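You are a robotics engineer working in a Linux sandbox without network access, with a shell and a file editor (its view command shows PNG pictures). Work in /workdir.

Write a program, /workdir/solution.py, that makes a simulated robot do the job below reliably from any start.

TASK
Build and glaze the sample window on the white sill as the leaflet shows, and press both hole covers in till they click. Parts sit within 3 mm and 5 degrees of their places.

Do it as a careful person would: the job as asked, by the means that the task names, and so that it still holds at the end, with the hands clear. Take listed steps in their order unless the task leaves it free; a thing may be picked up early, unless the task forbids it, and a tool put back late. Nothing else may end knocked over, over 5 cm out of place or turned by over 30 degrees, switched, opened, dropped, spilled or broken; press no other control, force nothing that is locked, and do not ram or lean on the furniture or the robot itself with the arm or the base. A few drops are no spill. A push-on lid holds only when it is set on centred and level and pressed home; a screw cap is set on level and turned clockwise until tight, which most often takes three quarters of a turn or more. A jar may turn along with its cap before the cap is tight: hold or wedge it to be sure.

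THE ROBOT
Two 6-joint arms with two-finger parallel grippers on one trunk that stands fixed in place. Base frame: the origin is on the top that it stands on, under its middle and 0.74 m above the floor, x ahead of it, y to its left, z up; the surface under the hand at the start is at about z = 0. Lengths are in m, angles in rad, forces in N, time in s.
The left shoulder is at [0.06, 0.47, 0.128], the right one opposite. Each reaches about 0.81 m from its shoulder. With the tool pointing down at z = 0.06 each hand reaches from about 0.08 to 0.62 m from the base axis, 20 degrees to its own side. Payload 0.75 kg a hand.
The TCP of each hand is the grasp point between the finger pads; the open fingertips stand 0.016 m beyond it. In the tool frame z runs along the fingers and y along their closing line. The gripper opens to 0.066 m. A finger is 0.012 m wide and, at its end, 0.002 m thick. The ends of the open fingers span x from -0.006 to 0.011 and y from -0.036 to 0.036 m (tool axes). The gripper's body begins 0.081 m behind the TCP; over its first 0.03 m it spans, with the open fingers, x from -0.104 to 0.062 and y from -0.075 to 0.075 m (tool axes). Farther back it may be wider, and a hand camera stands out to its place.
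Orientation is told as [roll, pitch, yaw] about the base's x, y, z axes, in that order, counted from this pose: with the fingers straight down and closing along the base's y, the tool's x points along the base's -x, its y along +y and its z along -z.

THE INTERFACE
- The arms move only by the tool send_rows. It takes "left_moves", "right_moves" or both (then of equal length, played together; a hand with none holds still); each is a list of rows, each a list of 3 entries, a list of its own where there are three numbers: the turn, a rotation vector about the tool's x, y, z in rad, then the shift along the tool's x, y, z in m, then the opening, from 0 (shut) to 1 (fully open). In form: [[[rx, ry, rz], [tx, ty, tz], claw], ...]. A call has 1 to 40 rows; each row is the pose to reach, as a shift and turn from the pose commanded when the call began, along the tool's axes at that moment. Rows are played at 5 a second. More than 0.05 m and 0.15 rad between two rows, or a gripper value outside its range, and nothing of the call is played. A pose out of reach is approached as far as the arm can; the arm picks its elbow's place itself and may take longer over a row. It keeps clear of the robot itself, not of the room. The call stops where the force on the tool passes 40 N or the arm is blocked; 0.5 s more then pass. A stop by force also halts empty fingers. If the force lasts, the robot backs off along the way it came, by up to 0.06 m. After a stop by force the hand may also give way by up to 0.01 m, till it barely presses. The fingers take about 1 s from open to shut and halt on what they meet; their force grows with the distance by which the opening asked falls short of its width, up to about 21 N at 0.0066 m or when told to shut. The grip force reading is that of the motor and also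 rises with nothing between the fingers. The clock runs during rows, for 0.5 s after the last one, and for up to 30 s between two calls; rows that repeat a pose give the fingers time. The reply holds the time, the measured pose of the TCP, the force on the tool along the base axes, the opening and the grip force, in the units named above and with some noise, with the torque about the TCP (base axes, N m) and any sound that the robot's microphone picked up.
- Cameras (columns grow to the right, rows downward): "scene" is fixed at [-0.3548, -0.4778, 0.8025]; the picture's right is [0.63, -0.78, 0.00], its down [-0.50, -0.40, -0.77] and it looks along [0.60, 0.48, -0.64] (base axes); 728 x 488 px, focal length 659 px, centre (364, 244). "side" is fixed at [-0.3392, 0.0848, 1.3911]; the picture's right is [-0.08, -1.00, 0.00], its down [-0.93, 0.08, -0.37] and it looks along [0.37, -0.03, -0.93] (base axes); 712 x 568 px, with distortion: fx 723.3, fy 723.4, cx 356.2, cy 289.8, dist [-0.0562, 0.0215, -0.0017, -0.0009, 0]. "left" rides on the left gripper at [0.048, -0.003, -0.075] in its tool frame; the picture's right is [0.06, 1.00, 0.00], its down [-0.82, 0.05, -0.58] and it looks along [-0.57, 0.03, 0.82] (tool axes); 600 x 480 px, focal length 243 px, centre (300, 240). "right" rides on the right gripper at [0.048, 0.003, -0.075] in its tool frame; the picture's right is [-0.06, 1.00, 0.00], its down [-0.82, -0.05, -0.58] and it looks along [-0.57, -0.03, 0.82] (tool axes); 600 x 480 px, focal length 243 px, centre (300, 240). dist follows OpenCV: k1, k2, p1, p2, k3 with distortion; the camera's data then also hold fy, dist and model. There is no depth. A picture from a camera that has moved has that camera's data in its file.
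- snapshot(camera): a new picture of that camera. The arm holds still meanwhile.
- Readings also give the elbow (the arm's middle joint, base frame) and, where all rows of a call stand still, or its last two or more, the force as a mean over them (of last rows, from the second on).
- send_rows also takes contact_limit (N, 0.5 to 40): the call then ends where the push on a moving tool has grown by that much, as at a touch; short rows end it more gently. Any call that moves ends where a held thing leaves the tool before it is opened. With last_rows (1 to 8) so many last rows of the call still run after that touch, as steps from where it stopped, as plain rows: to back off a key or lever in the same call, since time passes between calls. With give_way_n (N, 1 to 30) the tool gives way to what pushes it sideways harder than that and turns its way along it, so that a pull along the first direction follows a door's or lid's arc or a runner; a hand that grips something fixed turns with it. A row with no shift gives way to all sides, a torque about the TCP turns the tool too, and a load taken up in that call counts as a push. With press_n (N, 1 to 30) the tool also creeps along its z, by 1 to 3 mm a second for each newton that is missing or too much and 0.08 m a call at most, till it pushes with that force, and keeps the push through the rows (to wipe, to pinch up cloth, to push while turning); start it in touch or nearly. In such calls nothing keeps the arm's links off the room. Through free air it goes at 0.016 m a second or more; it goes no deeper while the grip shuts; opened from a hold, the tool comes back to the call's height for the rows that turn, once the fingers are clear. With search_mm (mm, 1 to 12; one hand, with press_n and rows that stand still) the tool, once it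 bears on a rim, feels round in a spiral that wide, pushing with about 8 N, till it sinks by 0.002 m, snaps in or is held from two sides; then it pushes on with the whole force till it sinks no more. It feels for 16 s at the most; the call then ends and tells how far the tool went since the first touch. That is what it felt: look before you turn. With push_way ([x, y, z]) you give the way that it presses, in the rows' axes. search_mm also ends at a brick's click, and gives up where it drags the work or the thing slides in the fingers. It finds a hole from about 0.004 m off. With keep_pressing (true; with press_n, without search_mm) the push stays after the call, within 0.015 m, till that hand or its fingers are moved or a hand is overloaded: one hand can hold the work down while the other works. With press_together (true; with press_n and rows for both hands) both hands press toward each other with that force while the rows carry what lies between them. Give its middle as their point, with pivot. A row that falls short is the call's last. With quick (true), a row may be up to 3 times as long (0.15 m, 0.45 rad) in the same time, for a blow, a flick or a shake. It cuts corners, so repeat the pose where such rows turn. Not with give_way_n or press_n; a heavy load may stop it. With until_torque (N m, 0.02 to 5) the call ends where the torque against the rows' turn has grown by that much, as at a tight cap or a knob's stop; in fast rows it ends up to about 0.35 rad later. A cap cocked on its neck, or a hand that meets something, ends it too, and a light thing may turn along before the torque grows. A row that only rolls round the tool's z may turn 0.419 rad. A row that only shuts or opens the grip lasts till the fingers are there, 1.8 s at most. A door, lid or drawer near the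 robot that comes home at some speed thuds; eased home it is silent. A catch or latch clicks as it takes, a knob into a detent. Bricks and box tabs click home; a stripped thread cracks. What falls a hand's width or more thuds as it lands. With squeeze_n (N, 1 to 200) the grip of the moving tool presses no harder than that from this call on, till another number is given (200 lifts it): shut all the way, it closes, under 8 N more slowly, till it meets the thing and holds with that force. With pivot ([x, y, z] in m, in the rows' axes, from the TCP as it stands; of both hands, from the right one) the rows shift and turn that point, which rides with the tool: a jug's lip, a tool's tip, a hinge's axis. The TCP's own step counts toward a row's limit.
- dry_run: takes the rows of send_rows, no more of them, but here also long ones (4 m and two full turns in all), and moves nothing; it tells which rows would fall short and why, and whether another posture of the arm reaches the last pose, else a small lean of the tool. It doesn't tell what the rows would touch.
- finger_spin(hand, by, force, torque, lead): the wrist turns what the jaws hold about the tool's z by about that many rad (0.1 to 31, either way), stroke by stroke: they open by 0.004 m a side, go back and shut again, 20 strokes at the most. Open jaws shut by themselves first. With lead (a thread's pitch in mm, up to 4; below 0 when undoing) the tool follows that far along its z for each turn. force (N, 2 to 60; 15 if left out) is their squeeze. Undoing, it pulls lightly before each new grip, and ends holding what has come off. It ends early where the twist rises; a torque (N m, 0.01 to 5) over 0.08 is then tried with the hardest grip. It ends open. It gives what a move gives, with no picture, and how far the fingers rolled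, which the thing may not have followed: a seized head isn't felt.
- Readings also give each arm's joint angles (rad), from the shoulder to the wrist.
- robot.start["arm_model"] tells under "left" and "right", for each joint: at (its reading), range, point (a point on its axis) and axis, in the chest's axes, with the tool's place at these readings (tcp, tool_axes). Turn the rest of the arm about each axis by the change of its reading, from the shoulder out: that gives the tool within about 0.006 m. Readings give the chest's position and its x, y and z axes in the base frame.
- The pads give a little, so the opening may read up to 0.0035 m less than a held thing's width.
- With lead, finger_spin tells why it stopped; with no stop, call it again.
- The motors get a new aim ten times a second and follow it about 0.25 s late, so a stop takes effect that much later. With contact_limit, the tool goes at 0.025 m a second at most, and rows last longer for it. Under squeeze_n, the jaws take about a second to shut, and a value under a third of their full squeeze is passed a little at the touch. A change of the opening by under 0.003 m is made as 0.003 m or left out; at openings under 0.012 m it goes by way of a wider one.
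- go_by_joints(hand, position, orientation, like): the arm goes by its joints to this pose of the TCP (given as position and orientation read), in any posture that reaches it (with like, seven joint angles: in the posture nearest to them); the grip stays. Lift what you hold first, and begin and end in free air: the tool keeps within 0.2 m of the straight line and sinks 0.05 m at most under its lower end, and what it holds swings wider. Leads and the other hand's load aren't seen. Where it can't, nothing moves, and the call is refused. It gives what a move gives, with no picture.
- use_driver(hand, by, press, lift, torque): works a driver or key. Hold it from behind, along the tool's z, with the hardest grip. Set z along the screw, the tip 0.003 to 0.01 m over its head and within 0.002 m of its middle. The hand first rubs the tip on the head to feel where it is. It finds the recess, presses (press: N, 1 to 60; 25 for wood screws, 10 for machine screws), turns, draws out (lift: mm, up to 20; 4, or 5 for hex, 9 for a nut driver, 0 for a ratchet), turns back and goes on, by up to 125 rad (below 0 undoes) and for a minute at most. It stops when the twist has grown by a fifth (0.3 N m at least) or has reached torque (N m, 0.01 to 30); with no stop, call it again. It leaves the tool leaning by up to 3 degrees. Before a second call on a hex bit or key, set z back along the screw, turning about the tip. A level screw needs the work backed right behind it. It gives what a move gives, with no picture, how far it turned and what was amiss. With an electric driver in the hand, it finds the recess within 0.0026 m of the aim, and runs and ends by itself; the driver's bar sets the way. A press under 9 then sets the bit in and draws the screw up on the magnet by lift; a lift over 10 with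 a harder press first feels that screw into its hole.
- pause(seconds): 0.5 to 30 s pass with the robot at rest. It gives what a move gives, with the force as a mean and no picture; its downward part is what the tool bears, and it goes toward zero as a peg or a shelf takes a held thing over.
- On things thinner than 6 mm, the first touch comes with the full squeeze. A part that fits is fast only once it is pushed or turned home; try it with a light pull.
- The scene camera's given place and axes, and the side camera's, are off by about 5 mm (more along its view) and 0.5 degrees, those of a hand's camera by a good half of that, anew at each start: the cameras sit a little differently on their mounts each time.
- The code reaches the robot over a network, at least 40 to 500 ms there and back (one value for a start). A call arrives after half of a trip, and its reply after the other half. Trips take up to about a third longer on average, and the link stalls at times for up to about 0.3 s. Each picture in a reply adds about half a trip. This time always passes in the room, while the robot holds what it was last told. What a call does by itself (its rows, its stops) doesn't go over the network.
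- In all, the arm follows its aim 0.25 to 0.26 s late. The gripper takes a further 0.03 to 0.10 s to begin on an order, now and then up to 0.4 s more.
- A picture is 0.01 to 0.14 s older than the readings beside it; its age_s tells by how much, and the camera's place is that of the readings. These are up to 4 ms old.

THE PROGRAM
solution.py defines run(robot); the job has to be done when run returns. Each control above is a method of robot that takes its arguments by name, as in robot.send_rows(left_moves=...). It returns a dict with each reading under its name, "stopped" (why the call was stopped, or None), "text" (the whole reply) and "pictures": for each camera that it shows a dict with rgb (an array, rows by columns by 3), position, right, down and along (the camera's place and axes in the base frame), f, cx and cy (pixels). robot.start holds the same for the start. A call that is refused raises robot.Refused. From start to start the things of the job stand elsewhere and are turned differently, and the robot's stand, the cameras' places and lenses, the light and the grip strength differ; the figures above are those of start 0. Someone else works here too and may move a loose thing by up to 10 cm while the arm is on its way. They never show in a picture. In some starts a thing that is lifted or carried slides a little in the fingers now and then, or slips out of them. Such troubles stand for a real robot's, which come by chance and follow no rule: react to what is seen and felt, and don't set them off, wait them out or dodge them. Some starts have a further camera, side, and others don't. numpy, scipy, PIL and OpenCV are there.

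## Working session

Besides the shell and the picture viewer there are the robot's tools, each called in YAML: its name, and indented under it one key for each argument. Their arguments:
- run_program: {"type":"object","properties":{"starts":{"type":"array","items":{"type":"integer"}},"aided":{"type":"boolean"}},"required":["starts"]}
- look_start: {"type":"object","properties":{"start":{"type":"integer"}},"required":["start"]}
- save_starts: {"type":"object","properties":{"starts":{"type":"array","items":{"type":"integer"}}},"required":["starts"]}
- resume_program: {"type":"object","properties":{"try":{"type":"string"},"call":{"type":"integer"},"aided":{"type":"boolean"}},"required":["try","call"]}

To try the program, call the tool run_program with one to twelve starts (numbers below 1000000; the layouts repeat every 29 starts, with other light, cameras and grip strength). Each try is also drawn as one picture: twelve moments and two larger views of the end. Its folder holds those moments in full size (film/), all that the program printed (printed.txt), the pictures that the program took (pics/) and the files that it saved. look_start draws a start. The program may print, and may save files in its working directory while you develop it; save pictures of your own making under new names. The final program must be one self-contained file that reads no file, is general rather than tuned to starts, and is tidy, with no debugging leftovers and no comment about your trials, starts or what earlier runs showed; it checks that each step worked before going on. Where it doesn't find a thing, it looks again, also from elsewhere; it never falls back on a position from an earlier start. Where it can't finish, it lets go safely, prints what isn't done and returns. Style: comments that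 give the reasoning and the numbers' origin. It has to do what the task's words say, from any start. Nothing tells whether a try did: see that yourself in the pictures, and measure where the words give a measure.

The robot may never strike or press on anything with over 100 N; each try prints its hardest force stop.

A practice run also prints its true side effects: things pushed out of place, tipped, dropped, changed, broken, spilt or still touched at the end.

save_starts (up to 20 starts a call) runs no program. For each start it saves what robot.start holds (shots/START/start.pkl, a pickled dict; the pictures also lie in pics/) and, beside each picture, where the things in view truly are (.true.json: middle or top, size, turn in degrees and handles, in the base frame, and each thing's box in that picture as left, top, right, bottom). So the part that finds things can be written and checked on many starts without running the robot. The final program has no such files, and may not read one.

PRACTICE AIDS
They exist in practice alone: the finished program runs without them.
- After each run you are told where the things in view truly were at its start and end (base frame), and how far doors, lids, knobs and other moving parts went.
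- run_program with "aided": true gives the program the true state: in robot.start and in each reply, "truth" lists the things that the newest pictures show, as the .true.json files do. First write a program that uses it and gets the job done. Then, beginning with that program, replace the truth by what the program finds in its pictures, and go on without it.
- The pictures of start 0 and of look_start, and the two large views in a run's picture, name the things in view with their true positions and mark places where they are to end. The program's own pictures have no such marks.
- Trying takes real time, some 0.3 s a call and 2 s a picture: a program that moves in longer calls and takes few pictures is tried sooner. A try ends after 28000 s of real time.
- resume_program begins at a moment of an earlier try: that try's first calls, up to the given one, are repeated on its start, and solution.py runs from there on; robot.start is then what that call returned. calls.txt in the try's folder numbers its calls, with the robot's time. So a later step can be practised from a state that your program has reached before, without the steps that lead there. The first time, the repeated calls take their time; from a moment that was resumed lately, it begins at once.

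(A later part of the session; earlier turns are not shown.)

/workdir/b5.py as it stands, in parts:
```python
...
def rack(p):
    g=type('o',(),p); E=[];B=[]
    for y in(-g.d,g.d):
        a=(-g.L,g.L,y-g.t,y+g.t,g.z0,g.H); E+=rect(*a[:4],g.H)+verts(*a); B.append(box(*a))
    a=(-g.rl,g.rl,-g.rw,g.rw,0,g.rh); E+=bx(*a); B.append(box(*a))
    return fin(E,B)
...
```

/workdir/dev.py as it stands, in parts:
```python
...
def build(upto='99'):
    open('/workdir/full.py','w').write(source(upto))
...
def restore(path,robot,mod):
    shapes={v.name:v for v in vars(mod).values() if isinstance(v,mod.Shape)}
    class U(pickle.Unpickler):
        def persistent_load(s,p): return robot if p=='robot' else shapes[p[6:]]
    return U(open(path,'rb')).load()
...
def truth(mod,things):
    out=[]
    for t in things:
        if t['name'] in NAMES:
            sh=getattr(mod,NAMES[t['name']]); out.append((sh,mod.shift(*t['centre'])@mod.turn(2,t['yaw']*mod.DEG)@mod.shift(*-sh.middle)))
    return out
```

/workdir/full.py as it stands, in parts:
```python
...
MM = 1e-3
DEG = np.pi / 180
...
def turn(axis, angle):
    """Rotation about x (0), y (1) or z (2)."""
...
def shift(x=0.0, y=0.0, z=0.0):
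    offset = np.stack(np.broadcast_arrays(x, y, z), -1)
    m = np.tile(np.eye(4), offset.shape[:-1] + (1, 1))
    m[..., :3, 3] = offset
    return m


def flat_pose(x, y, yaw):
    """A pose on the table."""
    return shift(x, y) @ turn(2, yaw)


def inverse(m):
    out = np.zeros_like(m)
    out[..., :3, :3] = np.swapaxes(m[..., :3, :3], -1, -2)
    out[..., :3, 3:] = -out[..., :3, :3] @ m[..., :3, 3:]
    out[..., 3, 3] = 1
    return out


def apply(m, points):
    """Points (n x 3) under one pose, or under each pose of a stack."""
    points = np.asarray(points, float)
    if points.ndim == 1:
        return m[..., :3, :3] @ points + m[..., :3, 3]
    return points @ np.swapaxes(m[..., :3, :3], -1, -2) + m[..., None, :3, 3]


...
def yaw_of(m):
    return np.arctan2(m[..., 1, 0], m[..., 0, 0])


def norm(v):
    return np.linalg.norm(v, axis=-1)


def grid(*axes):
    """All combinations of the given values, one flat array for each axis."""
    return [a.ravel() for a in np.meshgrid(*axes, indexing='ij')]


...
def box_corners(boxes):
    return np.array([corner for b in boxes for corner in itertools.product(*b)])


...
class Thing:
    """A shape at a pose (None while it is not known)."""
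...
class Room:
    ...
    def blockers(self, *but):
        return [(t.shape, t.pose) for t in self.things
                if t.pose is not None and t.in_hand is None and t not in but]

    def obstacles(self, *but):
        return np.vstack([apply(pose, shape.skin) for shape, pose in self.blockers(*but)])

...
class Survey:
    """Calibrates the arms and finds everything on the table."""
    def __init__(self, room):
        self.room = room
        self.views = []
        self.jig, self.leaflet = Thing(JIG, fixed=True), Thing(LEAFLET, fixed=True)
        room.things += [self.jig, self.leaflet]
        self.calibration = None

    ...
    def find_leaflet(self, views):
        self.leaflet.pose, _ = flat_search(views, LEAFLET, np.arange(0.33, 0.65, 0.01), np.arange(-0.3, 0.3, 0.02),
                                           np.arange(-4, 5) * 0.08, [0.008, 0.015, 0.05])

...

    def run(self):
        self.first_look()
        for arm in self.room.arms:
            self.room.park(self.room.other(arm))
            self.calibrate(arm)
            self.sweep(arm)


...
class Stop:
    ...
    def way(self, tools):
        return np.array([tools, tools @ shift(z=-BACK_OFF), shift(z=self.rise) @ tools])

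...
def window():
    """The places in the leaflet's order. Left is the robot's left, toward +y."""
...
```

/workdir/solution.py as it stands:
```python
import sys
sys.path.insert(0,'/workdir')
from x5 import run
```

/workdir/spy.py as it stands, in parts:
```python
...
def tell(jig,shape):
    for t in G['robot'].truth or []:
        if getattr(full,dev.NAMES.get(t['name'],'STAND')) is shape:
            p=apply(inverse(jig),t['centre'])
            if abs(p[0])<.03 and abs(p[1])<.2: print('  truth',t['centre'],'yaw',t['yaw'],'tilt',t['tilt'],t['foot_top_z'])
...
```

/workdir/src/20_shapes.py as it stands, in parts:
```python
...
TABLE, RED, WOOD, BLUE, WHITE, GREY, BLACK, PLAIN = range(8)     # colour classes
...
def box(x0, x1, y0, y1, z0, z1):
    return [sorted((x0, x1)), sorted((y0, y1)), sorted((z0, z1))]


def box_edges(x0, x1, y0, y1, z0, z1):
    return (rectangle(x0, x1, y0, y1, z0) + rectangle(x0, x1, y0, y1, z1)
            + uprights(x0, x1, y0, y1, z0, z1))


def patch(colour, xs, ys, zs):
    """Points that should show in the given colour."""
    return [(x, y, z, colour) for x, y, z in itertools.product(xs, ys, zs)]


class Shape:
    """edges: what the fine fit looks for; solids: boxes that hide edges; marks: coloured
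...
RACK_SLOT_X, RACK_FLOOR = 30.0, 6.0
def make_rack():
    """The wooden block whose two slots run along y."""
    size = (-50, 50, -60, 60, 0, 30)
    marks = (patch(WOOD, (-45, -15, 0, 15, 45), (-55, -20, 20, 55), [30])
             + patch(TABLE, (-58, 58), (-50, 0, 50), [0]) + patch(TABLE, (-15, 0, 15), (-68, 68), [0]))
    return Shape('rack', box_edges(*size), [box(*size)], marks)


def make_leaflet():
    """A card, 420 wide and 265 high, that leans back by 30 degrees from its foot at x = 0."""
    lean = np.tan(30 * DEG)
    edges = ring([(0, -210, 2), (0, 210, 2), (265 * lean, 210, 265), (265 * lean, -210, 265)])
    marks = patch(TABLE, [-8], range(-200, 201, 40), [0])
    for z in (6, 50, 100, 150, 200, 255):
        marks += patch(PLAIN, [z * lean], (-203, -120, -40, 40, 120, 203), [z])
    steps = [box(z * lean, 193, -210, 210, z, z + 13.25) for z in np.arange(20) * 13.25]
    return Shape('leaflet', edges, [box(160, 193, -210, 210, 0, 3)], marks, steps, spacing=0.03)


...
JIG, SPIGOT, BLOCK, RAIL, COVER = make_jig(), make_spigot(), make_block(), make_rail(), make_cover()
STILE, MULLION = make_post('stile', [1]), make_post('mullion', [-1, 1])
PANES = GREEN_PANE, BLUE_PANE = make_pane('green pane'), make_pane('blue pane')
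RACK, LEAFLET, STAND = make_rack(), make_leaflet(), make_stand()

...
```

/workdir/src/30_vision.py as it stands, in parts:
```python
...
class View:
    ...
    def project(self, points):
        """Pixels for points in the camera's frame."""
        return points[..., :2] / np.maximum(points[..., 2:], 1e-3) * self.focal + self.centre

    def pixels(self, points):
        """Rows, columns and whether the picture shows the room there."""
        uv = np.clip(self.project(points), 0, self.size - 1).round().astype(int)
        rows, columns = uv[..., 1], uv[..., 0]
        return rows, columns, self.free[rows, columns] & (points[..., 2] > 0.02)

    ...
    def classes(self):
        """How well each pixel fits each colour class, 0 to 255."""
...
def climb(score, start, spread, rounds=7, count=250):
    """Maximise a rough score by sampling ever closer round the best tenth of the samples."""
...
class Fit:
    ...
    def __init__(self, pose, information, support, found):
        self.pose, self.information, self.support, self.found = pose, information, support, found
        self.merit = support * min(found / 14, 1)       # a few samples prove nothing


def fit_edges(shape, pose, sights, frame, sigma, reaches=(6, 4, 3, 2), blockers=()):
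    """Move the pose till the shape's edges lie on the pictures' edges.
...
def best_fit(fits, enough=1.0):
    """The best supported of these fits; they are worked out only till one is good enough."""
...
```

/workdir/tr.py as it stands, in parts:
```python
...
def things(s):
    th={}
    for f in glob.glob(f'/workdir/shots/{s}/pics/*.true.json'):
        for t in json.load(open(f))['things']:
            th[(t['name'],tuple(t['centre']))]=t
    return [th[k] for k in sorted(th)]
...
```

View /workdir/v/a.png

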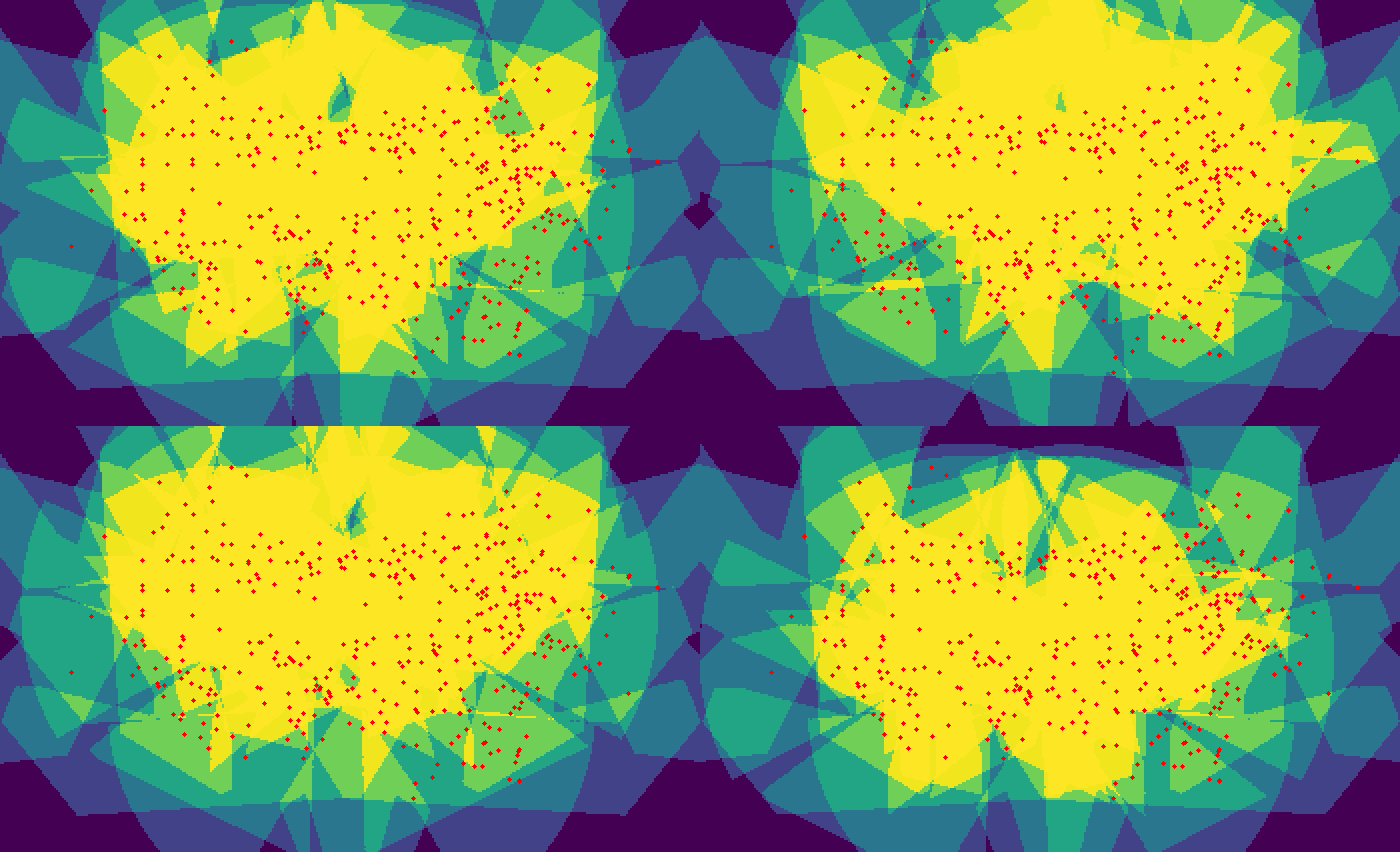

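```bash
cd /workdir; cat > src/65_find.py <<'E'


# ---------------------------------------------------------------------------
# Finding loose parts in several pictures at once
# ---------------------------------------------------------------------------

def resting(shape, axis=0, angle=0):
    """The shape tipped by angle (degrees) and set on the table, its middle over the origin."""
    pose = turn(axis, angle * DEG) @ shift(*-shape.middle)
    outline = np.vstack(shape.bodies) if shape.bodies else shape.corners
    return shift(z=-apply(pose, outline)[:, 2].min()) @ pose


# How each part can come to rest, upright first. A cover on its side leans on its stem.
RESTS = {shape: [resting(shape)] + [resting(shape, *tip) for tip in tips] for shape, tips in {
    SPIGOT: [(0, 90), (1, 90)],
    BLOCK: [(0, 90), (1, 90), (0, 180)],
    STILE: [(0, 90), (0, -90), (1, 90), (1, -90), (0, 180)],
    MULLION: [(0, 90), (1, 90), (0, 180)],
    RAIL: [(0, 90), (0, 180)],
    COVER: [(0, 180), (0, 90), (0, 57)],
    RACK: [], TRAY: []}.items()}


def resting_fit(shape, pose, sights, slack, reaches, blockers):
    """Fit a part that rests on something level: it may shift by slack, and turn about the upright."""
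    frame = shift(*apply(pose, shape.middle))
    return fit_edges(shape, pose, sights, frame, [slack, slack, MM, 0.005, 0.005, 0.1], reaches, blockers)


class Finder:
    """Colours tell where a part may be; its edges then tell whether it is, and how it is turned."""

    def __init__(self, room, views):
        self.room, self.views = room, views
        self.backs = [inverse(view.pose) for view in views]
        self.unexplained = [view.free.astype(np.uint8) for view in views]
        for shape, pose in room.blockers():
            self.explain(shape, pose)
        # Whatever rests on the table hides it, 8 mm up, from every side.
        cells = np.stack(grid(np.arange(-0.12, 0.68, 0.005), np.arange(-0.68, 0.66, 0.005), [0.008]), 1)
        self.cells = cells[self.score(cells[:, None], TABLE) < -0.25, :2]

    def explain(self, shape, pose):
        """Take a known thing's pixels out of the search."""
        for view, back, mask in zip(self.views, self.backs, self.unexplained):
            for corners in apply(back @ pose, box_corners(shape.bulk)).reshape(-1, 8, 3):
                if corners[:, 2].min() > 0.02:
                    outline = cv2.convexHull(view.project(corners).round().astype(np.int32))
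                    cv2.fillConvexPoly(mask, outline, 0)
                    cv2.polylines(mask, [outline], True, 0, 3)

    def score(self, marks, colours):
        """For sets of marks (sets x marks x 3): from 1 if many pictures show them in their colours,
        over 0 if none shows them, to -1. Beyond 0.6 m a part is too few pixels to tell."""
        votes, voters = 0.0, 0.7
        for view, back, mask in zip(self.views, self.backs, self.unexplained):
            points = apply(back, marks.reshape(-1, 3)).reshape(marks.shape)
            rows, columns, seen = view.pixels(points)
            seen = seen * mask[rows, columns] * (points[..., 2] < 0.6)
            votes = votes + (seen * (view.classes[colours, rows, columns] / 127.5 - 1)).mean(-1)
            voters = voters + seen.mean(-1)
        return votes / voters

    def candidates(self, shape, rest, count):
        """The count best (x, y, yaw) by colour, apart from one another."""
        marks = apply(rest, shape.marks)
        radius = norm(marks[:, :2]).max()
        taken = self.room.obstacles()
        cells = self.cells[cKDTree(taken[taken[:, 2] < 0.03, :2]).query(self.cells)[0] > 0.006]
        if not len(cells):
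            return

        def score(tries, some=slice(None)):
            return self.score(apply(flat_pose(*tries.T), marks[some]), shape.colours[some])

        yaws = np.linspace(0, np.pi, int(np.clip(radius / 0.005, 2, 30)), endpoint=False)
        middles = score(np.c_[cells, np.zeros(len(cells))], np.argsort(norm(marks[:, :2]))[:6])
        cells = cells[np.argsort(-middles)[:400]]
        tries = np.c_[np.repeat(cells, len(yaws), 0), np.tile(yaws, len(cells))]
        scores = score(tries, slice(None, None, 1 + len(marks) // 16))
        for _ in range(count):
            if scores.max() < -0.1:
                return
            best = tries[scores.argmax()]
            scores[norm(tries[:, :2] - best[:2]) < max(radius, 0.022)] = -1
            best, merit = climb(score, best, [0.003, 0.003, yaws[1] / 2], rounds=4, count=70)
            if merit > 0.15:
                yield best

    def sights(self, point):
        """The nearest few pictures that show point clear of known things."""
        sights = []
        for view, back, mask in zip(self.views, self.backs, self.unexplained):
            seen = apply(back, point + 0.008 * np.vstack([np.eye(3), -np.eye(3)]))
            rows, columns, shown = view.pixels(seen)
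            share = (shown * (1 + mask[rows, columns])).mean() / 2
            if share > 0.45:
                sights.append((norm(seen[0]) / share, view))
        return [(view, view.pose) for _, view in sorted(sights, key=lambda sight: sight[0])[:4]]

    def check(self, shapes, rest, place):
        """The best edge fit at a candidate. Colours can't tell a nearly square part's quarter
        turns apart, nor a stile from the mullion."""
        sights = self.sights(apply(flat_pose(*place) @ RESTS[shapes[0]][rest], shapes[0].middle))
        fits = []
        for shape in shapes:
            for quarter in range(QUARTERS.get(shape, 4) if rest == 0 else 4):
                pose = flat_pose(*place) @ turn(2, quarter * np.pi / 2) @ RESTS[shape][rest]
                fit = resting_fit(shape, pose, sights, 4 * MM, (5, 4, 3, 2, 2), self.room.blockers())
                fits.append((fit, shape))
        return max(fits, key=lambda pair: pair[0].gain)

    def find(self, things, upright=True):
        """Give these things, which look alike, their poses as far as the pictures show them."""
        shapes = list(dict.fromkeys(thing.shape for thing in things))
        found = [self.check(shapes if upright else [shape], rest, place)
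                 for shape in shapes[:1 if upright else None]
                 for rest in range(1 if upright else len(RESTS[shape]))
                 for place in self.candidates(shape, RESTS[shape][rest], len(things) + 2)]
        middles = []
        for fit, shape in sorted(found, key=lambda pair: -pair[0].gain):
            middle = apply(fit.pose, shape.middle)[:2]
            waiting = [thing for thing in things if thing.pose is None and thing.shape is shape]
            if fit.merit > 0.38 and waiting and all(norm(middle - other) > 0.02 for other in middles):
                waiting[0].pose = fit.pose
                middles.append(middle)
                self.explain(shape, fit.pose)

    def find_panes(self, panes, rack):
        """A pane stands in one of the rack's slots. The green one hardly shows against the table,
        so the colours only tell which slot holds the blue one."""
        slots = rack.pose @ shift(np.array([-1, 1]) * RACK_SLOT_X * MM, 0, RACK_FLOOR * MM) @ turn(2, np.pi / 2)
        blue = self.score(apply(slots, BLUE_PANE.marks), BLUE).argmax()
        for pane in panes:
            slot = slots[blue if pane.shape is BLUE_PANE else 1 - blue]
            sights = self.sights(apply(slot, [0, 0, 0.08]))
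            fit = best_fit(fit_edges(pane.shape, slot @ shift(along * MM), sights, slot,
                                     [6 * MM, 2 * MM, MM, 0.02, 0.005, 0.02], (5, 4, 3, 2, 2), [(RACK, rack.pose)])
                           for along in (0, -8, 8, -16, 16))
            if fit.merit > 0.38:
                pane.pose = fit.pose
        for pane in panes:
            if pane.pose is not None:
                self.explain(pane.shape, pane.pose)


QUARTERS = {SPIGOT: 2, BLOCK: 2, MULLION: 2, RAIL: 1, COVER: 1, RACK: 2, TRAY: 1}   # turns that look different
E
python3 - <<'E'
p='/workdir/src/20_shapes.py'; s=open(p).read()
s=s.replace('''def make_leaflet():''','''def make_tray():
    """The small wooden plate with two holes. It takes no part in the job, but is in the way."""
    size = (-15, 15, -45, 45, 0, 10)
    return Shape('tray', box_edges(*size), [box(*size)], patch(WOOD, (-11, 11), range(-40, 41, 16), [10]))


def make_leaflet():''')
s=s.replace("RACK, LEAFLET, STAND = make_rack(), make_leaflet()","RACK, TRAY, LEAFLET, STAND = make_rack(), make_tray(), make_leaflet()")
open(p,'w').write(s)
p='/workdir/src/30_vision.py'; s=open(p).read()
s=s.replace("a few samples prove nothing\n","a few samples prove nothing\n        self.gain = found - 0.35 * found / max(support, 0.01)      # beyond what chance would find\n")
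open(p,'w').write(s)
p='/workdir/src/70_survey.py'; s=open(p).read()
s=s.replace('''        room.things += [self.jig, self.leaflet]
''','''        self.rack, self.tray = Thing(RACK, fixed=True), Thing(TRAY, fixed=True)
        self.parts = [Thing(place.shape) for place in window()]
        room.things += [self.jig, self.leaflet, self.rack, self.tray] + self.parts
''')
s=s.replace('''    def run(self):''','''    def missing(self, *shapes):
        return [part for part in self.parts if part.pose is None and (not shapes or part.shape in shapes)]

    def search(self, views, upright=True):
        """Look for the missing parts in these pictures, the large ones first: a small part's
        colours also fit inside a large one."""
        finder = Finder(self.room, views)
        for thing in (self.rack, self.tray):
            if thing.pose is None:
                finder.find([thing])
        if self.missing(*PANES) and self.rack.pose is not None:
            finder.find_panes(self.missing(*PANES), self.rack)
        for shapes in ([RAIL], [STILE, MULLION], [BLOCK], [SPIGOT], [COVER]):
            if self.missing(*shapes):
                finder.find(self.missing(*shapes), upright)

    def run(self):''')
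open(p,'w').write(s)
E
cat > g1.py <<'E'
# detection on saved surveys
import dev; dev.build()
import full,tr,sys,time,glob
from full import *
def compare(s,k,verbose=True):
    T=dev.truth(full,tr.things(k%29)); out=[]; bad=0
    for t in s.parts:
        if t.pose is None: out.append(t.shape.name[:5]+' MISSING'); bad+=1; continue
        c=[p for sh,p in T if sh is t.shape]
        if not c: out.append(t.shape.name[:5]+' ?'); continue
        p=min(c,key=lambda p:norm(p[:2,3]-t.pose[:2,3])); d=(apply(t.pose,t.shape.middle)-apply(p,t.shape.middle))*1e3; per=360 if t.shape is STILE else 180
        y=0 if t.shape is COVER else ((yaw_of(t.pose)-yaw_of(p))/DEG+per/2)%per-per/2
        w=norm(d)>4 or abs(y)>8; bad+=w; out.append('%s %.0f/%.0f%s'%(t.shape.name[:3],norm(d),y,'!!' if w else ''))
    return bad,' '.join(out)
if __name__=='__main__':
  chk=Finder.check
  def c(s,shapes,rest,place):
    r=chk(s,shapes,rest,place); m=apply(flat_pose(*place)@RESTS[shapes[0]][rest],shapes[0].marks)
    if V: print('   ',r[1].name,rest,(place[:2]*1e3).round(),'col %.2f sup %.2f found %.0f gain %.0f'%(s.score(m[None],shapes[0].colours)[0],r[0].support,r[0].found,r[0].gain))
    return r
  Finder.check=c; V='-v' in sys.argv
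  for f in [a for a in sys.argv[1:] if a!='-v']:
    k=int(f.split('start')[1]); o=dev.restore(f'runs/{f}/survey.pkl',None,full); room=o.room; room.things=room.things[:1]
    s=Survey(room); s.jig.pose=o.jig.pose; s.find_leaflet(o.views); t=time.time(); s.search(o.views)
    L=[t_ for t_ in tr.things(k%29) if t_['name']=='leaflet'][0]
    print(k,'%.0fs'%(time.time()-t),*compare(s,k),'leaf',((apply(s.leaflet.pose,[.0965,0,0])[:2]-L['centre'][:2])*1e3).round(),'tray',None if s.tray.pose is None else s.tray.pose[:2,3],flush=True)
E
timeout 500 python3 g1.py -v 008_start0 008_start12
```

```text
    rack 0 [513. -91.] col 0.54 sup 0.27 found 92 gain -28
    rack 0 [354. 411.] col 0.44 sup 0.74 found 291 gain 152
    tray 0 [ 171. -260.] col 0.83 sup 0.53 found 99 gain 34
    tray 0 [ 170. -222.] col 0.16 sup 0.23 found 45 gain -24
    head rail 0 [ 191. -634.] col 0.50 sup 0.09 found 53 gain -157
    mullion 0 [ 334. -334.] col 0.89 sup 0.70 found 329 gain 165
    mullion 0 [ 348. -396.] col 0.71 sup 0.39 found 191 gain 19
    stile 0 [ 129. -583.] col 0.64 sup 0.06 found 12 gain -61
    stile 0 [ 151. -561.] col 0.65 sup 0.11 found 30 gain -70
    stile 0 [ 113. -592.] col 0.64 sup 0.03 found 5 gain -41
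    setting block 0 [370. 104.] col 0.87 sup 0.89 found 275 gain 167
    setting block 0 [185. 383.] col 0.80 sup 0.84 found 233 gain 136
    setting block 0 [85. 94.] col 0.83 sup 0.80 found 194 gain 109
    setting block 0 [122. 264.] col 0.88 sup 0.90 found 283 gain 173
    spigot 0 [167. -39.] col 0.93 sup 0.15 found 50 gain -68
    spigot 0 [165. -48.] col 0.93 sup 0.07 found 23 gain -97
    spigot 0 [161. -71.] col 0.93 sup 0.09 found 29 gain -89
    spigot 0 [157. -22.] col 0.92 sup 0.12 found 31 gain -58
    spigot 0 [161. -94.] col 0.92 sup 0.08 found 25 gain -90
    hole cover 0 [ 137. -523.] col 0.50 sup 0.46 found 18 gain 4
    hole cover 0 [ 141. -417.] col 0.54 sup 0.32 found 36 gain -3
    hole cover 0 [ 352. -104.] col 0.51 sup 0.25 found 22 gain -9
    hole cover 0 [ 378. -534.] col 0.44 sup 0.25 found 14 gain -6
0 4s 8 spigo MISSING spigo MISSING spigo MISSING set 1/0 set 1/-0 set 1/1 set 1/-1 stile MISSING stile MISSING mul 1/-1 gre 0/0 blu 1/0 head  MISSING hol 181/0!! hole  MISSING leaf [-2. -5.] tray [ 0.17 -0.26]
    rack 0 [209. 560.] col 0.24 sup 0.08 found 32 gain -107
    rack 0 [525. 564.] col 0.28 sup 0.09 found 26 gain -80
    rack 0 [410. 552.] col 0.25 sup 0.09 found 34 gain -94
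    tray 0 [524. 660.] col 0.77 sup 0.04 found 8 gain -61
    tray 0 [570. 656.] col 0.75 sup 0.02 found 4 gain -51
    tray 0 [560. 544.] col 0.78 sup 0.43 found 76 gain 15
    head rail 0 [  35. -680.] col 0.51 sup 0.11 found 6 gain -13
    head rail 0 [ 243. -681.] col 0.47 sup 0.15 found 73 gain -95
    head rail 0 [-107.  236.] col 0.38 sup 0.10 found 13 gain -35
    mullion 0 [ 266. -381.] col 0.89 sup 0.68 found 418 gain 203
    stile 0 [ 285. -511.] col 0.85 sup 0.62 found 273 gain 118
    stile 0 [ -95. -204.] col 0.65 sup 0.14 found 11 gain -17
    mullion 0 [ -94. -181.] col 0.62 sup 0.26 found 12 gain -4
    stile 0 [ 192. -353.] col 0.85 sup 0.62 found 322 gain 139
    setting block 0 [600. 214.] col 0.79 sup 0.73 found 107 gain 56
    setting block 0 [180. 317.] col 0.81 sup 0.78 found 161 gain 89
    setting block 0 [424.  85.] col 0.92 sup 0.80 found 279 gain 158
    setting block 0 [480. 184.] col 0.66 sup 0.77 found 200 gain 109
    setting block 0 [607. 218.] col 0.42 sup 0.43 found 66 gain 12
    spigot 0 [189.  30.] col 0.94 sup 0.08 found 29 gain -96
    spigot 0 [191.  38.] col 0.94 sup 0.07 found 26 gain -102
    spigot 0 [194.  59.] col 0.93 sup 0.10 found 35 gain -87
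    spigot 0 [180.   7.] col 0.93 sup 0.11 found 33 gain -71
    spigot 0 [203.  89.] col 0.93 sup 0.10 found 32 gain -85
    hole cover 0 [ 141. -524.] col 0.59 sup 0.19 found 5 gain -5
    hole cover 0 [ 138. -410.] col 0.58 sup 0.16 found 9 gain -10
    hole cover 0 [-112. -277.] col 0.59 sup 0.41 found 13 gain 2
    hole cover 0 [ 354. -407.] col 0.38 sup 0.72 found 82 gain 42
12 5s 15 spigo MISSING spigo MISSING spigo MISSING set 5/1!! set 5/0!! set 4/0!! set 6/-1!! sti 5/-0!! sti 7/-0!! mul 5/0!! green MISSING blue  MISSING head  MISSING hol 6/0!! hole  MISSING leaf [ 1. -1.] tray [0.56 0.54]
```

```bash
cd /workdir; ls; wc -l src/*; cat src/10_geom.py src/20_shapes.py
```

```text
__pycache__
a1.py
a2.py
a3.py
b1.py
b1b.py
b2.py
b3.py
b4.py
b5.py
base.py
bund.py
c1.py
cal0.py
d1.py
d2.py
d3.py
d4.py
d5.py
dev.py
e1.py
e2.py
e3.py
e4.py
ef.py
ex0.py
f1.py
full.py
g1.py
geo.py
lag.py
lag2.py
lg.py
m1.py
m2.py
mon.py
msill.py
old
p1.py
pics
runs
shots
show.sh
sillfit.pkl
sillfit2.pkl
sim.py
solution.py
spy.py
src
start0
t1.py
t2.py
t3.py
t4.py
t5.py
tr.py
v
w1.py
w2.py
w3.py
w4.py
x1.py
x2.py
x3.py
x4.py
x5.py
x6.py
x7.py
x8.py
x9.py
  132 src/10_geom.py
  254 src/20_shapes.py
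  299 src/30_vision.py
  162 src/40_arm.py
  257 src/50_room.py
  109 src/60_calib.py
  148 src/65_find.py
   82 src/70_survey.py
  189 src/80_plan.py
   39 src/85_places.py
  160 src/90_hands.py
 1831 total
import functools
import itertools
import re

import cv2
import numpy as np
from scipy.spatial import cKDTree
from scipy.spatial.transform import Rotation

MM = 1e-3
DEG = np.pi / 180


class Trouble(Exception):
    """A step did not work out; the text says what was seen or felt."""


# ---------------------------------------------------------------------------
# Rigid poses: 4 x 4 matrices, singly or in stacks
# ---------------------------------------------------------------------------

def turn(axis, angle):
    """Rotation about x (0), y (1) or z (2)."""
    angle = np.asarray(angle, float)
    m = np.tile(np.eye(4), angle.shape + (1, 1))
    i, j = (axis + 1) % 3, (axis + 2) % 3
    m[..., i, i] = m[..., j, j] = np.cos(angle)
    m[..., j, i] = np.sin(angle)
    m[..., i, j] = -np.sin(angle)
    return m


def shift(x=0.0, y=0.0, z=0.0):
    offset = np.stack(np.broadcast_arrays(x, y, z), -1)
    m = np.tile(np.eye(4), offset.shape[:-1] + (1, 1))
    m[..., :3, 3] = offset
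    return m


def flat_pose(x, y, yaw):
    """A pose on the table."""
    return shift(x, y) @ turn(2, yaw)


def inverse(m):
    out = np.zeros_like(m)
    out[..., :3, :3] = np.swapaxes(m[..., :3, :3], -1, -2)
    out[..., :3, 3:] = -out[..., :3, :3] @ m[..., :3, 3:]
    out[..., 3, 3] = 1
    return out


def apply(m, points):
    """Points (n x 3) under one pose, or under each pose of a stack."""
    points = np.asarray(points, float)
    if points.ndim == 1:
        return m[..., :3, :3] @ points + m[..., :3, 3]
    return points @ np.swapaxes(m[..., :3, :3], -1, -2) + m[..., None, :3, 3]


def from_twist(v):
    """The pose for [shift, rotation vector]."""
    v = np.asarray(v, float)
    m = shift(v[..., 0], v[..., 1], v[..., 2])
    m[..., :3, :3] = Rotation.from_rotvec(v[..., 3:]).as_matrix()
    return m


def to_twist(m):
    return np.concatenate([m[..., :3, 3], Rotation.from_matrix(m[..., :3, :3]).as_rotvec()], -1)


def yaw_of(m):
    return np.arctan2(m[..., 1, 0], m[..., 0, 0])


def norm(v):
    return np.linalg.norm(v, axis=-1)


def grid(*axes):
    """All combinations of the given values, one flat array for each axis."""
    return [a.ravel() for a in np.meshgrid(*axes, indexing='ij')]


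TOOL_DOWN = np.diag([-1.0, 1.0, -1.0, 1.0])     # the tool's axes at zero roll, pitch and yaw


# ---------------------------------------------------------------------------
# Kinematics. Lengths are those of robot.start["arm_model"]; the six joints are
# base, shoulder, elbow, forearm roll, wrist pitch and tool roll.
# ---------------------------------------------------------------------------

UPPER_ARM = (0.06, 0.0, 0.3)
FOREARM = 0.3
HAND_LENGTH = 0.1997        # wrist centre to TCP
# The model's joint ranges less a margin for the offsets that calibration finds. The elbow
# also stays 0.25 rad short of straight and the wrist 0.25 rad off its singular line.
JOINT_LOW = np.array([-2.9, -1.7, 0.45, -2.0, 0.25, -2.93])
JOINT_HIGH = np.array([2.9, 1.17, 2.85, 2.0, 2.12, 2.93])


def arm_frames(shoulder, q):
    """The frames at the elbow and at the wrist centre, and the tool's pose."""
    q = np.asarray(q, float)
    elbow = shift(*shoulder) @ turn(2, q[..., 0]) @ turn(1, q[..., 1]) @ shift(*UPPER_ARM)
    wrist = elbow @ turn(1, q[..., 2]) @ shift(z=FOREARM)
    hand = wrist @ turn(2, q[..., 3]) @ turn(1, q[..., 4]) @ turn(2, q[..., 5])
    return elbow, wrist, hand @ shift(z=HAND_LENGTH)


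def forward(shoulder, q):
    return arm_frames(shoulder, q)[2]


def solve_joints(shoulder, tool):
    """Elbow-up joint angles for tool poses; NaN where the wrist is out of reach."""
    wrist = tool[..., :3, 3] - tool[..., :3, 2] * HAND_LENGTH - shoulder
    upper, crank = norm(UPPER_ARM), np.arctan2(UPPER_ARM[0], UPPER_ARM[2])
    cosine = ((wrist ** 2).sum(-1) - upper ** 2 - FOREARM ** 2) / (2 * upper * FOREARM)
    bend = np.arccos(np.where(np.abs(cosine) <= 1, cosine, np.nan))
    base = np.arctan2(wrist[..., 1], wrist[..., 0])
    lean = (np.arctan2(norm(wrist[..., :2]), wrist[..., 2]) - crank
            - np.arctan2(FOREARM * np.sin(bend), upper + FOREARM * np.cos(bend)))
    m = turn(1, -(lean + bend + crank)) @ turn(2, -base) @ tool
    return np.stack([base, lean, bend + crank, np.arctan2(m[..., 1, 2], m[..., 0, 2]),
                     np.arccos(np.clip(m[..., 2, 2], -1, 1)),
                     np.arctan2(m[..., 2, 1], -m[..., 2, 0])], -1)


def in_range(q):
    return ((q >= JOINT_LOW) & (q <= JOINT_HIGH)).all(-1)


# ---------------------------------------------------------------------------
# Shapes. All sizes are in mm and were measured by fitting these models to
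# close pictures from the hand cameras. A shape stands on its own z = 0.
# ---------------------------------------------------------------------------

TABLE, RED, WOOD, BLUE, WHITE, GREY, BLACK, PLAIN = range(8)     # colour classes


def ring(points):
    return [(points[i], points[(i + 1) % len(points)]) for i in range(len(points))]


def rectangle(x0, x1, y0, y1, z):
    return ring([(x0, y0, z), (x1, y0, z), (x1, y1, z), (x0, y1, z)])


def uprights(x0, x1, y0, y1, z0, z1):
    return [((x, y, z0), (x, y, z1)) for x in (x0, x1) for y in (y0, y1)]


def circle(x, y, z, radius, corners=20):
    return [(x + radius * np.cos(a), y + radius * np.sin(a), z)
            for a in np.arange(corners) * 2 * np.pi / corners]


def box(x0, x1, y0, y1, z0, z1):
    return [sorted((x0, x1)), sorted((y0, y1)), sorted((z0, z1))]


def box_edges(x0, x1, y0, y1, z0, z1):
    return (rectangle(x0, x1, y0, y1, z0) + rectangle(x0, x1, y0, y1, z1)
            + uprights(x0, x1, y0, y1, z0, z1))


def patch(colour, xs, ys, zs):
    """Points that should show in the given colour."""
    return [(x, y, z, colour) for x, y, z in itertools.product(xs, ys, zs)]


class Shape:
    """edges: what the fine fit looks for; solids: boxes that hide edges; marks: coloured
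    points for the coarse search; bulk: boxes that the hands keep off; bodies: corner sets of
    round pieces, whose outline depends on the view."""

    def __init__(self, name, edges, solids, marks, bulk=None, bodies=(), spacing=0.009):
        self.name = name
        self.edges = np.array(edges, float).reshape(-1, 2, 3) * MM
        self.solids = np.array(solids, float).reshape(-1, 3, 2) * MM
        self.marks = np.array([m[:3] for m in marks], float) * MM
        self.colours = np.array([m[3] for m in marks], int)
        self.bodies = [np.array(b, float) * MM for b in bodies]
        if bulk is None:
            self.bulk = np.stack([self.solids[..., 0].min(0), self.solids[..., 1].max(0)], -1)[None]
        else:
            self.bulk = np.array(bulk, float) * MM
        self.low, self.high = self.bulk[..., 0].min(0), self.bulk[..., 1].max(0)
        self.middle = (self.low + self.high) / 2
        self.corners = np.array(list(itertools.product(*zip(self.low, self.high))))
        self.skin = np.vstack([box_skin(b, spacing) for b in self.bulk])


def box_skin(bounds, spacing):
    """Points on the faces of a box, close enough that no finger passes between them."""
    axes = [np.linspace(a, b, int(np.ceil((b - a) / spacing)) + 1) for a, b in bounds]
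    points = np.stack(grid(*axes), -1)
    return points[((points == bounds[:, 0]) | (points == bounds[:, 1])).any(1)]


# The sill's frame: x across it, y along it. Heights count from the table.
BOARD_TOP, SILL_TOP = 12.0, 40.2
SOCKET_Y, RECESS_Y = 178.2, (-126.1, -52.05, 52.05, 126.1)
SOCKET_DEPTH, RECESS_DEPTH = 20.0, 5.0


def make_jig():
    """The white sill, clamped on its wooden board."""
    top, rail_top, clamp_top = SILL_TOP, SILL_TOP + 7.9, BOARD_TOP + 11.6
    edges = (rectangle(-45, 45, -215, 215, BOARD_TOP) + rectangle(-18, 18, -190, 190, BOARD_TOP)
             + uprights(-18, 18, -190, 190, BOARD_TOP, top))
    bulk = [box(-45, 45, -215, 215, 0, BOARD_TOP), box(-18, 18, -190, 190, BOARD_TOP, top)]
    solids = list(bulk)
    marks = (patch(WHITE, (-14, 0, 14), (-155, -95, -83, -25, 25, 83, 95, 155), [top])
             + patch(WOOD, (-40, -27, 27, 40), (-195, -90, -30, 30, 90, 195), [BOARD_TOP])
             + patch(WOOD, (-20, 0, 20), (-209, -200, 200, 209), [BOARD_TOP])
             + patch(TABLE, (-52, 52), range(-200, 201, 50), [0])
             + patch(TABLE, (-30, -10, 10, 30), (-223, 223), [0]))
    for y in (-SOCKET_Y, 0, SOCKET_Y):
        edges += rectangle(-14.2, 14.2, y - 8.2, y + 8.2, top)
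    for y in RECESS_Y:
        edges += rectangle(-11.5, 11.5, y - 13.4, y + 13.4, top)
    for end in (-1, 1):
        edges.append(((-18, end * 190, top), (18, end * 190, top)))
        near, far = end * 22.65, end * 155.4
        for side in (-1, 1):
            outer, inner = side * 18, side * 14.65
            rail = (outer, inner, near, far)
            clamp = (outer, side * 37.9, end * 115.9, end * 164.9, BOARD_TOP, clamp_top)
            edges += rectangle(*rail, rail_top) + uprights(*rail, top, rail_top) + box_edges(*clamp)
            edges += [((inner, near, top), (inner, far, top)), ((outer, 0, top), (outer, near, top)),
                      ((outer, far, top), (outer, end * 190, top))]
            solids += [box(*rail, top - 1, rail_top), box(*clamp)]
            bulk += [box(*rail, top, rail_top), box(*clamp)]
        marks += patch(RED, (-34, -28, -22), end * np.linspace(120, 161, 5), [clamp_top])
    return Shape('sill', edges, solids, marks, bulk)


def make_spigot():
    """16 x 28 x 46, with both ends chamfered."""
    edges = box_edges(-8, 8, -14, 14, 3.3, 42.7)
    for z, shoulder in ((0, 3.3), (46, 42.7)):
        edges += rectangle(-6, 6, -12, 12, z)
        edges += [((8 * i, 14 * j, shoulder), (6 * i, 12 * j, z)) for i in (-1, 1) for j in (-1, 1)]
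    solids = [box(-8, 8, -14, 14, 3.3, 42.7), box(-6, 6, -12, 12, 0, 46)]
    return Shape('spigot', edges, solids, patch(GREY, (-5.5, 5.5), (-11, 0, 11), (4, 17, 30, 43)))


def make_block():
    """A setting block: 26 along its groove (x), 22 wide, 18 high."""
    half = [(11, 2), (11, 18), (6.9, 18), (3.75, 11.6), (3.75, 7.7)]
    profile = half + [(-y, z) for y, z in reversed(half)]
    edges = [((-13, y, z), (13, y, z)) for y, z in profile]
    for x in (-13, 13):
        edges += ring([(x, y, z) for y, z in profile])
    solids = [box(-13, 13, -11, 11, 2, 7.7), box(-11, 11, -9, 9, 0, 3)]
    for side in (-1, 1):
        solids += [box(-13, 13, side * 11, side * 6.9, 2, 18), box(-13, 13, side * 11, side * 3.75, 2, 11.6)]
    return Shape('setting block', edges, solids, patch(BLUE, (-11, 0, 11), (-9, 9), (3, 9, 16)))


POST_HEIGHT = 104.0


def make_post(name, grooves):
    """A tube, 23.8 x 36 outside, with a glazing groove toward each side of x in grooves."""
    h, wall, lip = POST_HEIGHT, 11.9, 20.6
    back = -lip if -1 in grooves else -wall
    edges = rectangle(-8.2, 8.2, -14.2, 14.2, h) + rectangle(-8.2, 8.2, -14.2, 14.2, 0)
    solids = []
    for side in (-1, 1):
        y = side * 18
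        edges += ring([(back, y, 0), (lip, y, 0), (lip, y, h), (back, y, h)])
        solids += [box(side * 8.2, side * wall, -18, 18, 0, h), box(-wall, wall, side * 14.2, y, 0, h)]
        if side not in grooves:
            edges += [((side * wall, -18, z), (side * wall, 18, z)) for z in (0, h)]
            continue
        inner, outer = side * wall, side * lip
        edges += [((inner, -6.9, h), (inner, 6.9, h)), ((inner, -3.8, 0), (inner, 3.8, 0))]
        for s in (-1, 1):
            face = [(s * 18, h), (s * 6.9, h), (s * 3.8, h - 6), (s * 3.8, 0), (s * 18, 0)]
            edges += ring([(outer, *p) for p in face])[:-1]
            edges += [((inner, *p), (outer, *p)) for p in face[1:4]]
            solids += [box(side * 8.2, outer, s * 6.9, s * 18, 0, h),
                       box(side * 8.2, outer, s * 3.8, s * 18, 0, h - 6)]
    marks = patch(PLAIN, (back + 3, lip - 3), (-15, 15), np.linspace(4, h - 3, 7))
    return Shape(name, edges, solids, marks)


PANE_HEIGHT = 98.0


def make_pane(name):
    size = (-75.4, 75.4, -2.75, 2.75, 0, PANE_HEIGHT)
    return Shape(name, box_edges(*size), [box(*size)], patch(BLUE, range(-70, 71, 20), [0], (40, 65, 93)))


RAIL_TOP, RAIL_SHOULDER, HOLE_X = 37.0, 15.0, 178.0


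def make_rail():
    size = (-190, 190, -18, 18, RAIL_SHOULDER, RAIL_TOP)
    edges = rectangle(*size[:4], RAIL_TOP) + uprights(*size)
    solids = [box(*size)]
    for x in (-SOCKET_Y, 0, SOCKET_Y):
        peg = (x - 8, x + 8, -14, 14, 5, RAIL_SHOULDER)
        edges += uprights(*peg) + rectangle(*peg[:5]) + rectangle(x - 5, x + 5, -11, 11, 0)
        solids += [box(*peg), box(x - 5, x + 5, -11, 11, 0, 5)]
    for end in (-1, 1):
        edges += ring(circle(end * HOLE_X, 0, RAIL_TOP, 6.35, 12))
        edges.append(((end * 190, -18, RAIL_SHOULDER), (end * 190, 18, RAIL_SHOULDER)))
        for side in (-18, 18):
            lip = [(0, RAIL_SHOULDER), (23, RAIL_SHOULDER), (23, 7), (155, 7), (155, RAIL_SHOULDER),
                   (190, RAIL_SHOULDER)]
            edges += ring([(end * x, side, z) for x, z in lip])[:-1]
            solids.append(box(end * 23, end * 155, side, side * 0.22, 7, RAIL_SHOULDER + 1))
    marks = (patch(WHITE, np.linspace(-160, 160, 9), (-14, 14), [RAIL_TOP])
             + patch(WHITE, (-186, 186), (-14, -10, 10, 14), [RAIL_TOP]))
    return Shape('head rail', edges, solids, marks)


COVER_STEM, COVER_TOP = 8.0, 16.0


def make_cover():
    head = circle(0, 0, COVER_TOP, 9.6) + circle(0, 0, 15, 10.5) + circle(0, 0, COVER_STEM, 10.5)
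    stem = circle(0, 0, COVER_STEM, 6.1) + circle(0, 0, 3, 6.1) + circle(0, 0, 0, 5.3)
    return Shape('hole cover', [], [box(-7, 7, -7, 7, 9, 15)], patch(BLACK, (-6, 0, 6), (-6, 0, 6), (9, 15)),
                 [box(-10.5, 10.5, -10.5, 10.5, 0, COVER_TOP)], [head, stem])


RACK_SLOT_X, RACK_FLOOR = 30.0, 6.0


def make_rack():
    """The wooden block whose two slots run along y."""
    size = (-50, 50, -60, 60, 0, 30)
    marks = (patch(WOOD, (-45, -15, 0, 15, 45), (-55, -20, 20, 55), [30])
             + patch(TABLE, (-58, 58), (-50, 0, 50), [0]) + patch(TABLE, (-15, 0, 15), (-68, 68), [0]))
    return Shape('rack', box_edges(*size), [box(*size)], marks)


def make_tray():
    """The small wooden plate with two holes. It takes no part in the job, but is in the way."""
    size = (-15, 15, -45, 45, 0, 10)
    return Shape('tray', box_edges(*size), [box(*size)], patch(WOOD, (-11, 11), range(-40, 41, 16), [10]))


def make_leaflet():
    """A card, 420 wide and 265 high, that leans back by 30 degrees from its foot at x = 0."""
    lean = np.tan(30 * DEG)
    edges = ring([(0, -210, 2), (0, 210, 2), (265 * lean, 210, 265), (265 * lean, -210, 265)])
    marks = patch(TABLE, [-8], range(-200, 201, 40), [0])
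    for z in (6, 50, 100, 150, 200, 255):
        marks += patch(PLAIN, [z * lean], (-203, -120, -40, 40, 120, 203), [z])
    steps = [box(z * lean, 193, -210, 210, z, z + 13.25) for z in np.arange(20) * 13.25]
    return Shape('leaflet', edges, [box(160, 193, -210, 210, 0, 3)], marks, steps, spacing=0.03)


def make_stand():
    """The robot's own trunk and the feet of its arms, in the base frame."""
    bulk = [box(-55, 55, -40, 40, 0, 90), box(-40, 40, -55, 55, 0, 90)]
    bulk += [box(-0.3 * z - 45, -0.3 * z + 40, -40, 40, z, z + 70) for z in range(90, 500, 70)]
    for y in (-470, 470):
        bulk += [box(-140, 160, y - 45, y + 45, 0, 13), box(-10, 130, y - 75, y + 75, 0, 13),
                 box(15, 105, y - 100, y + 100, 0, 13), box(-130, 120, y - 30, y + 30, 0, 160),
                 box(-130, 105, y - 48, y + 48, 0, 160), box(30, 90, y - 60, y + 60, 0, 160)]
    return Shape('trunk', [], bulk, [], bulk, spacing=0.02)


JIG, SPIGOT, BLOCK, RAIL, COVER = make_jig(), make_spigot(), make_block(), make_rail(), make_cover()
STILE, MULLION = make_post('stile', [1]), make_post('mullion', [-1, 1])
PANES = GREEN_PANE, BLUE_PANE = make_pane('green pane'), make_pane('blue pane')
RACK, TRAY, LEAFLET, STAND = make_rack(), make_tray(), make_leaflet(), make_stand()


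def joined(parts):
    """One shape of several (shape, pose) that stand square to one another."""
    def moved(name):
        return np.vstack([np.sort(apply(pose, getattr(shape, name).transpose(0, 2, 1)), 1).transpose(0, 2, 1)
                          for shape, pose in parts]) / MM

    edges = np.vstack([apply(pose, shape.edges) for shape, pose in parts]) / MM
    return Shape('window', edges, moved('solids'), [], moved('bulk'))
```

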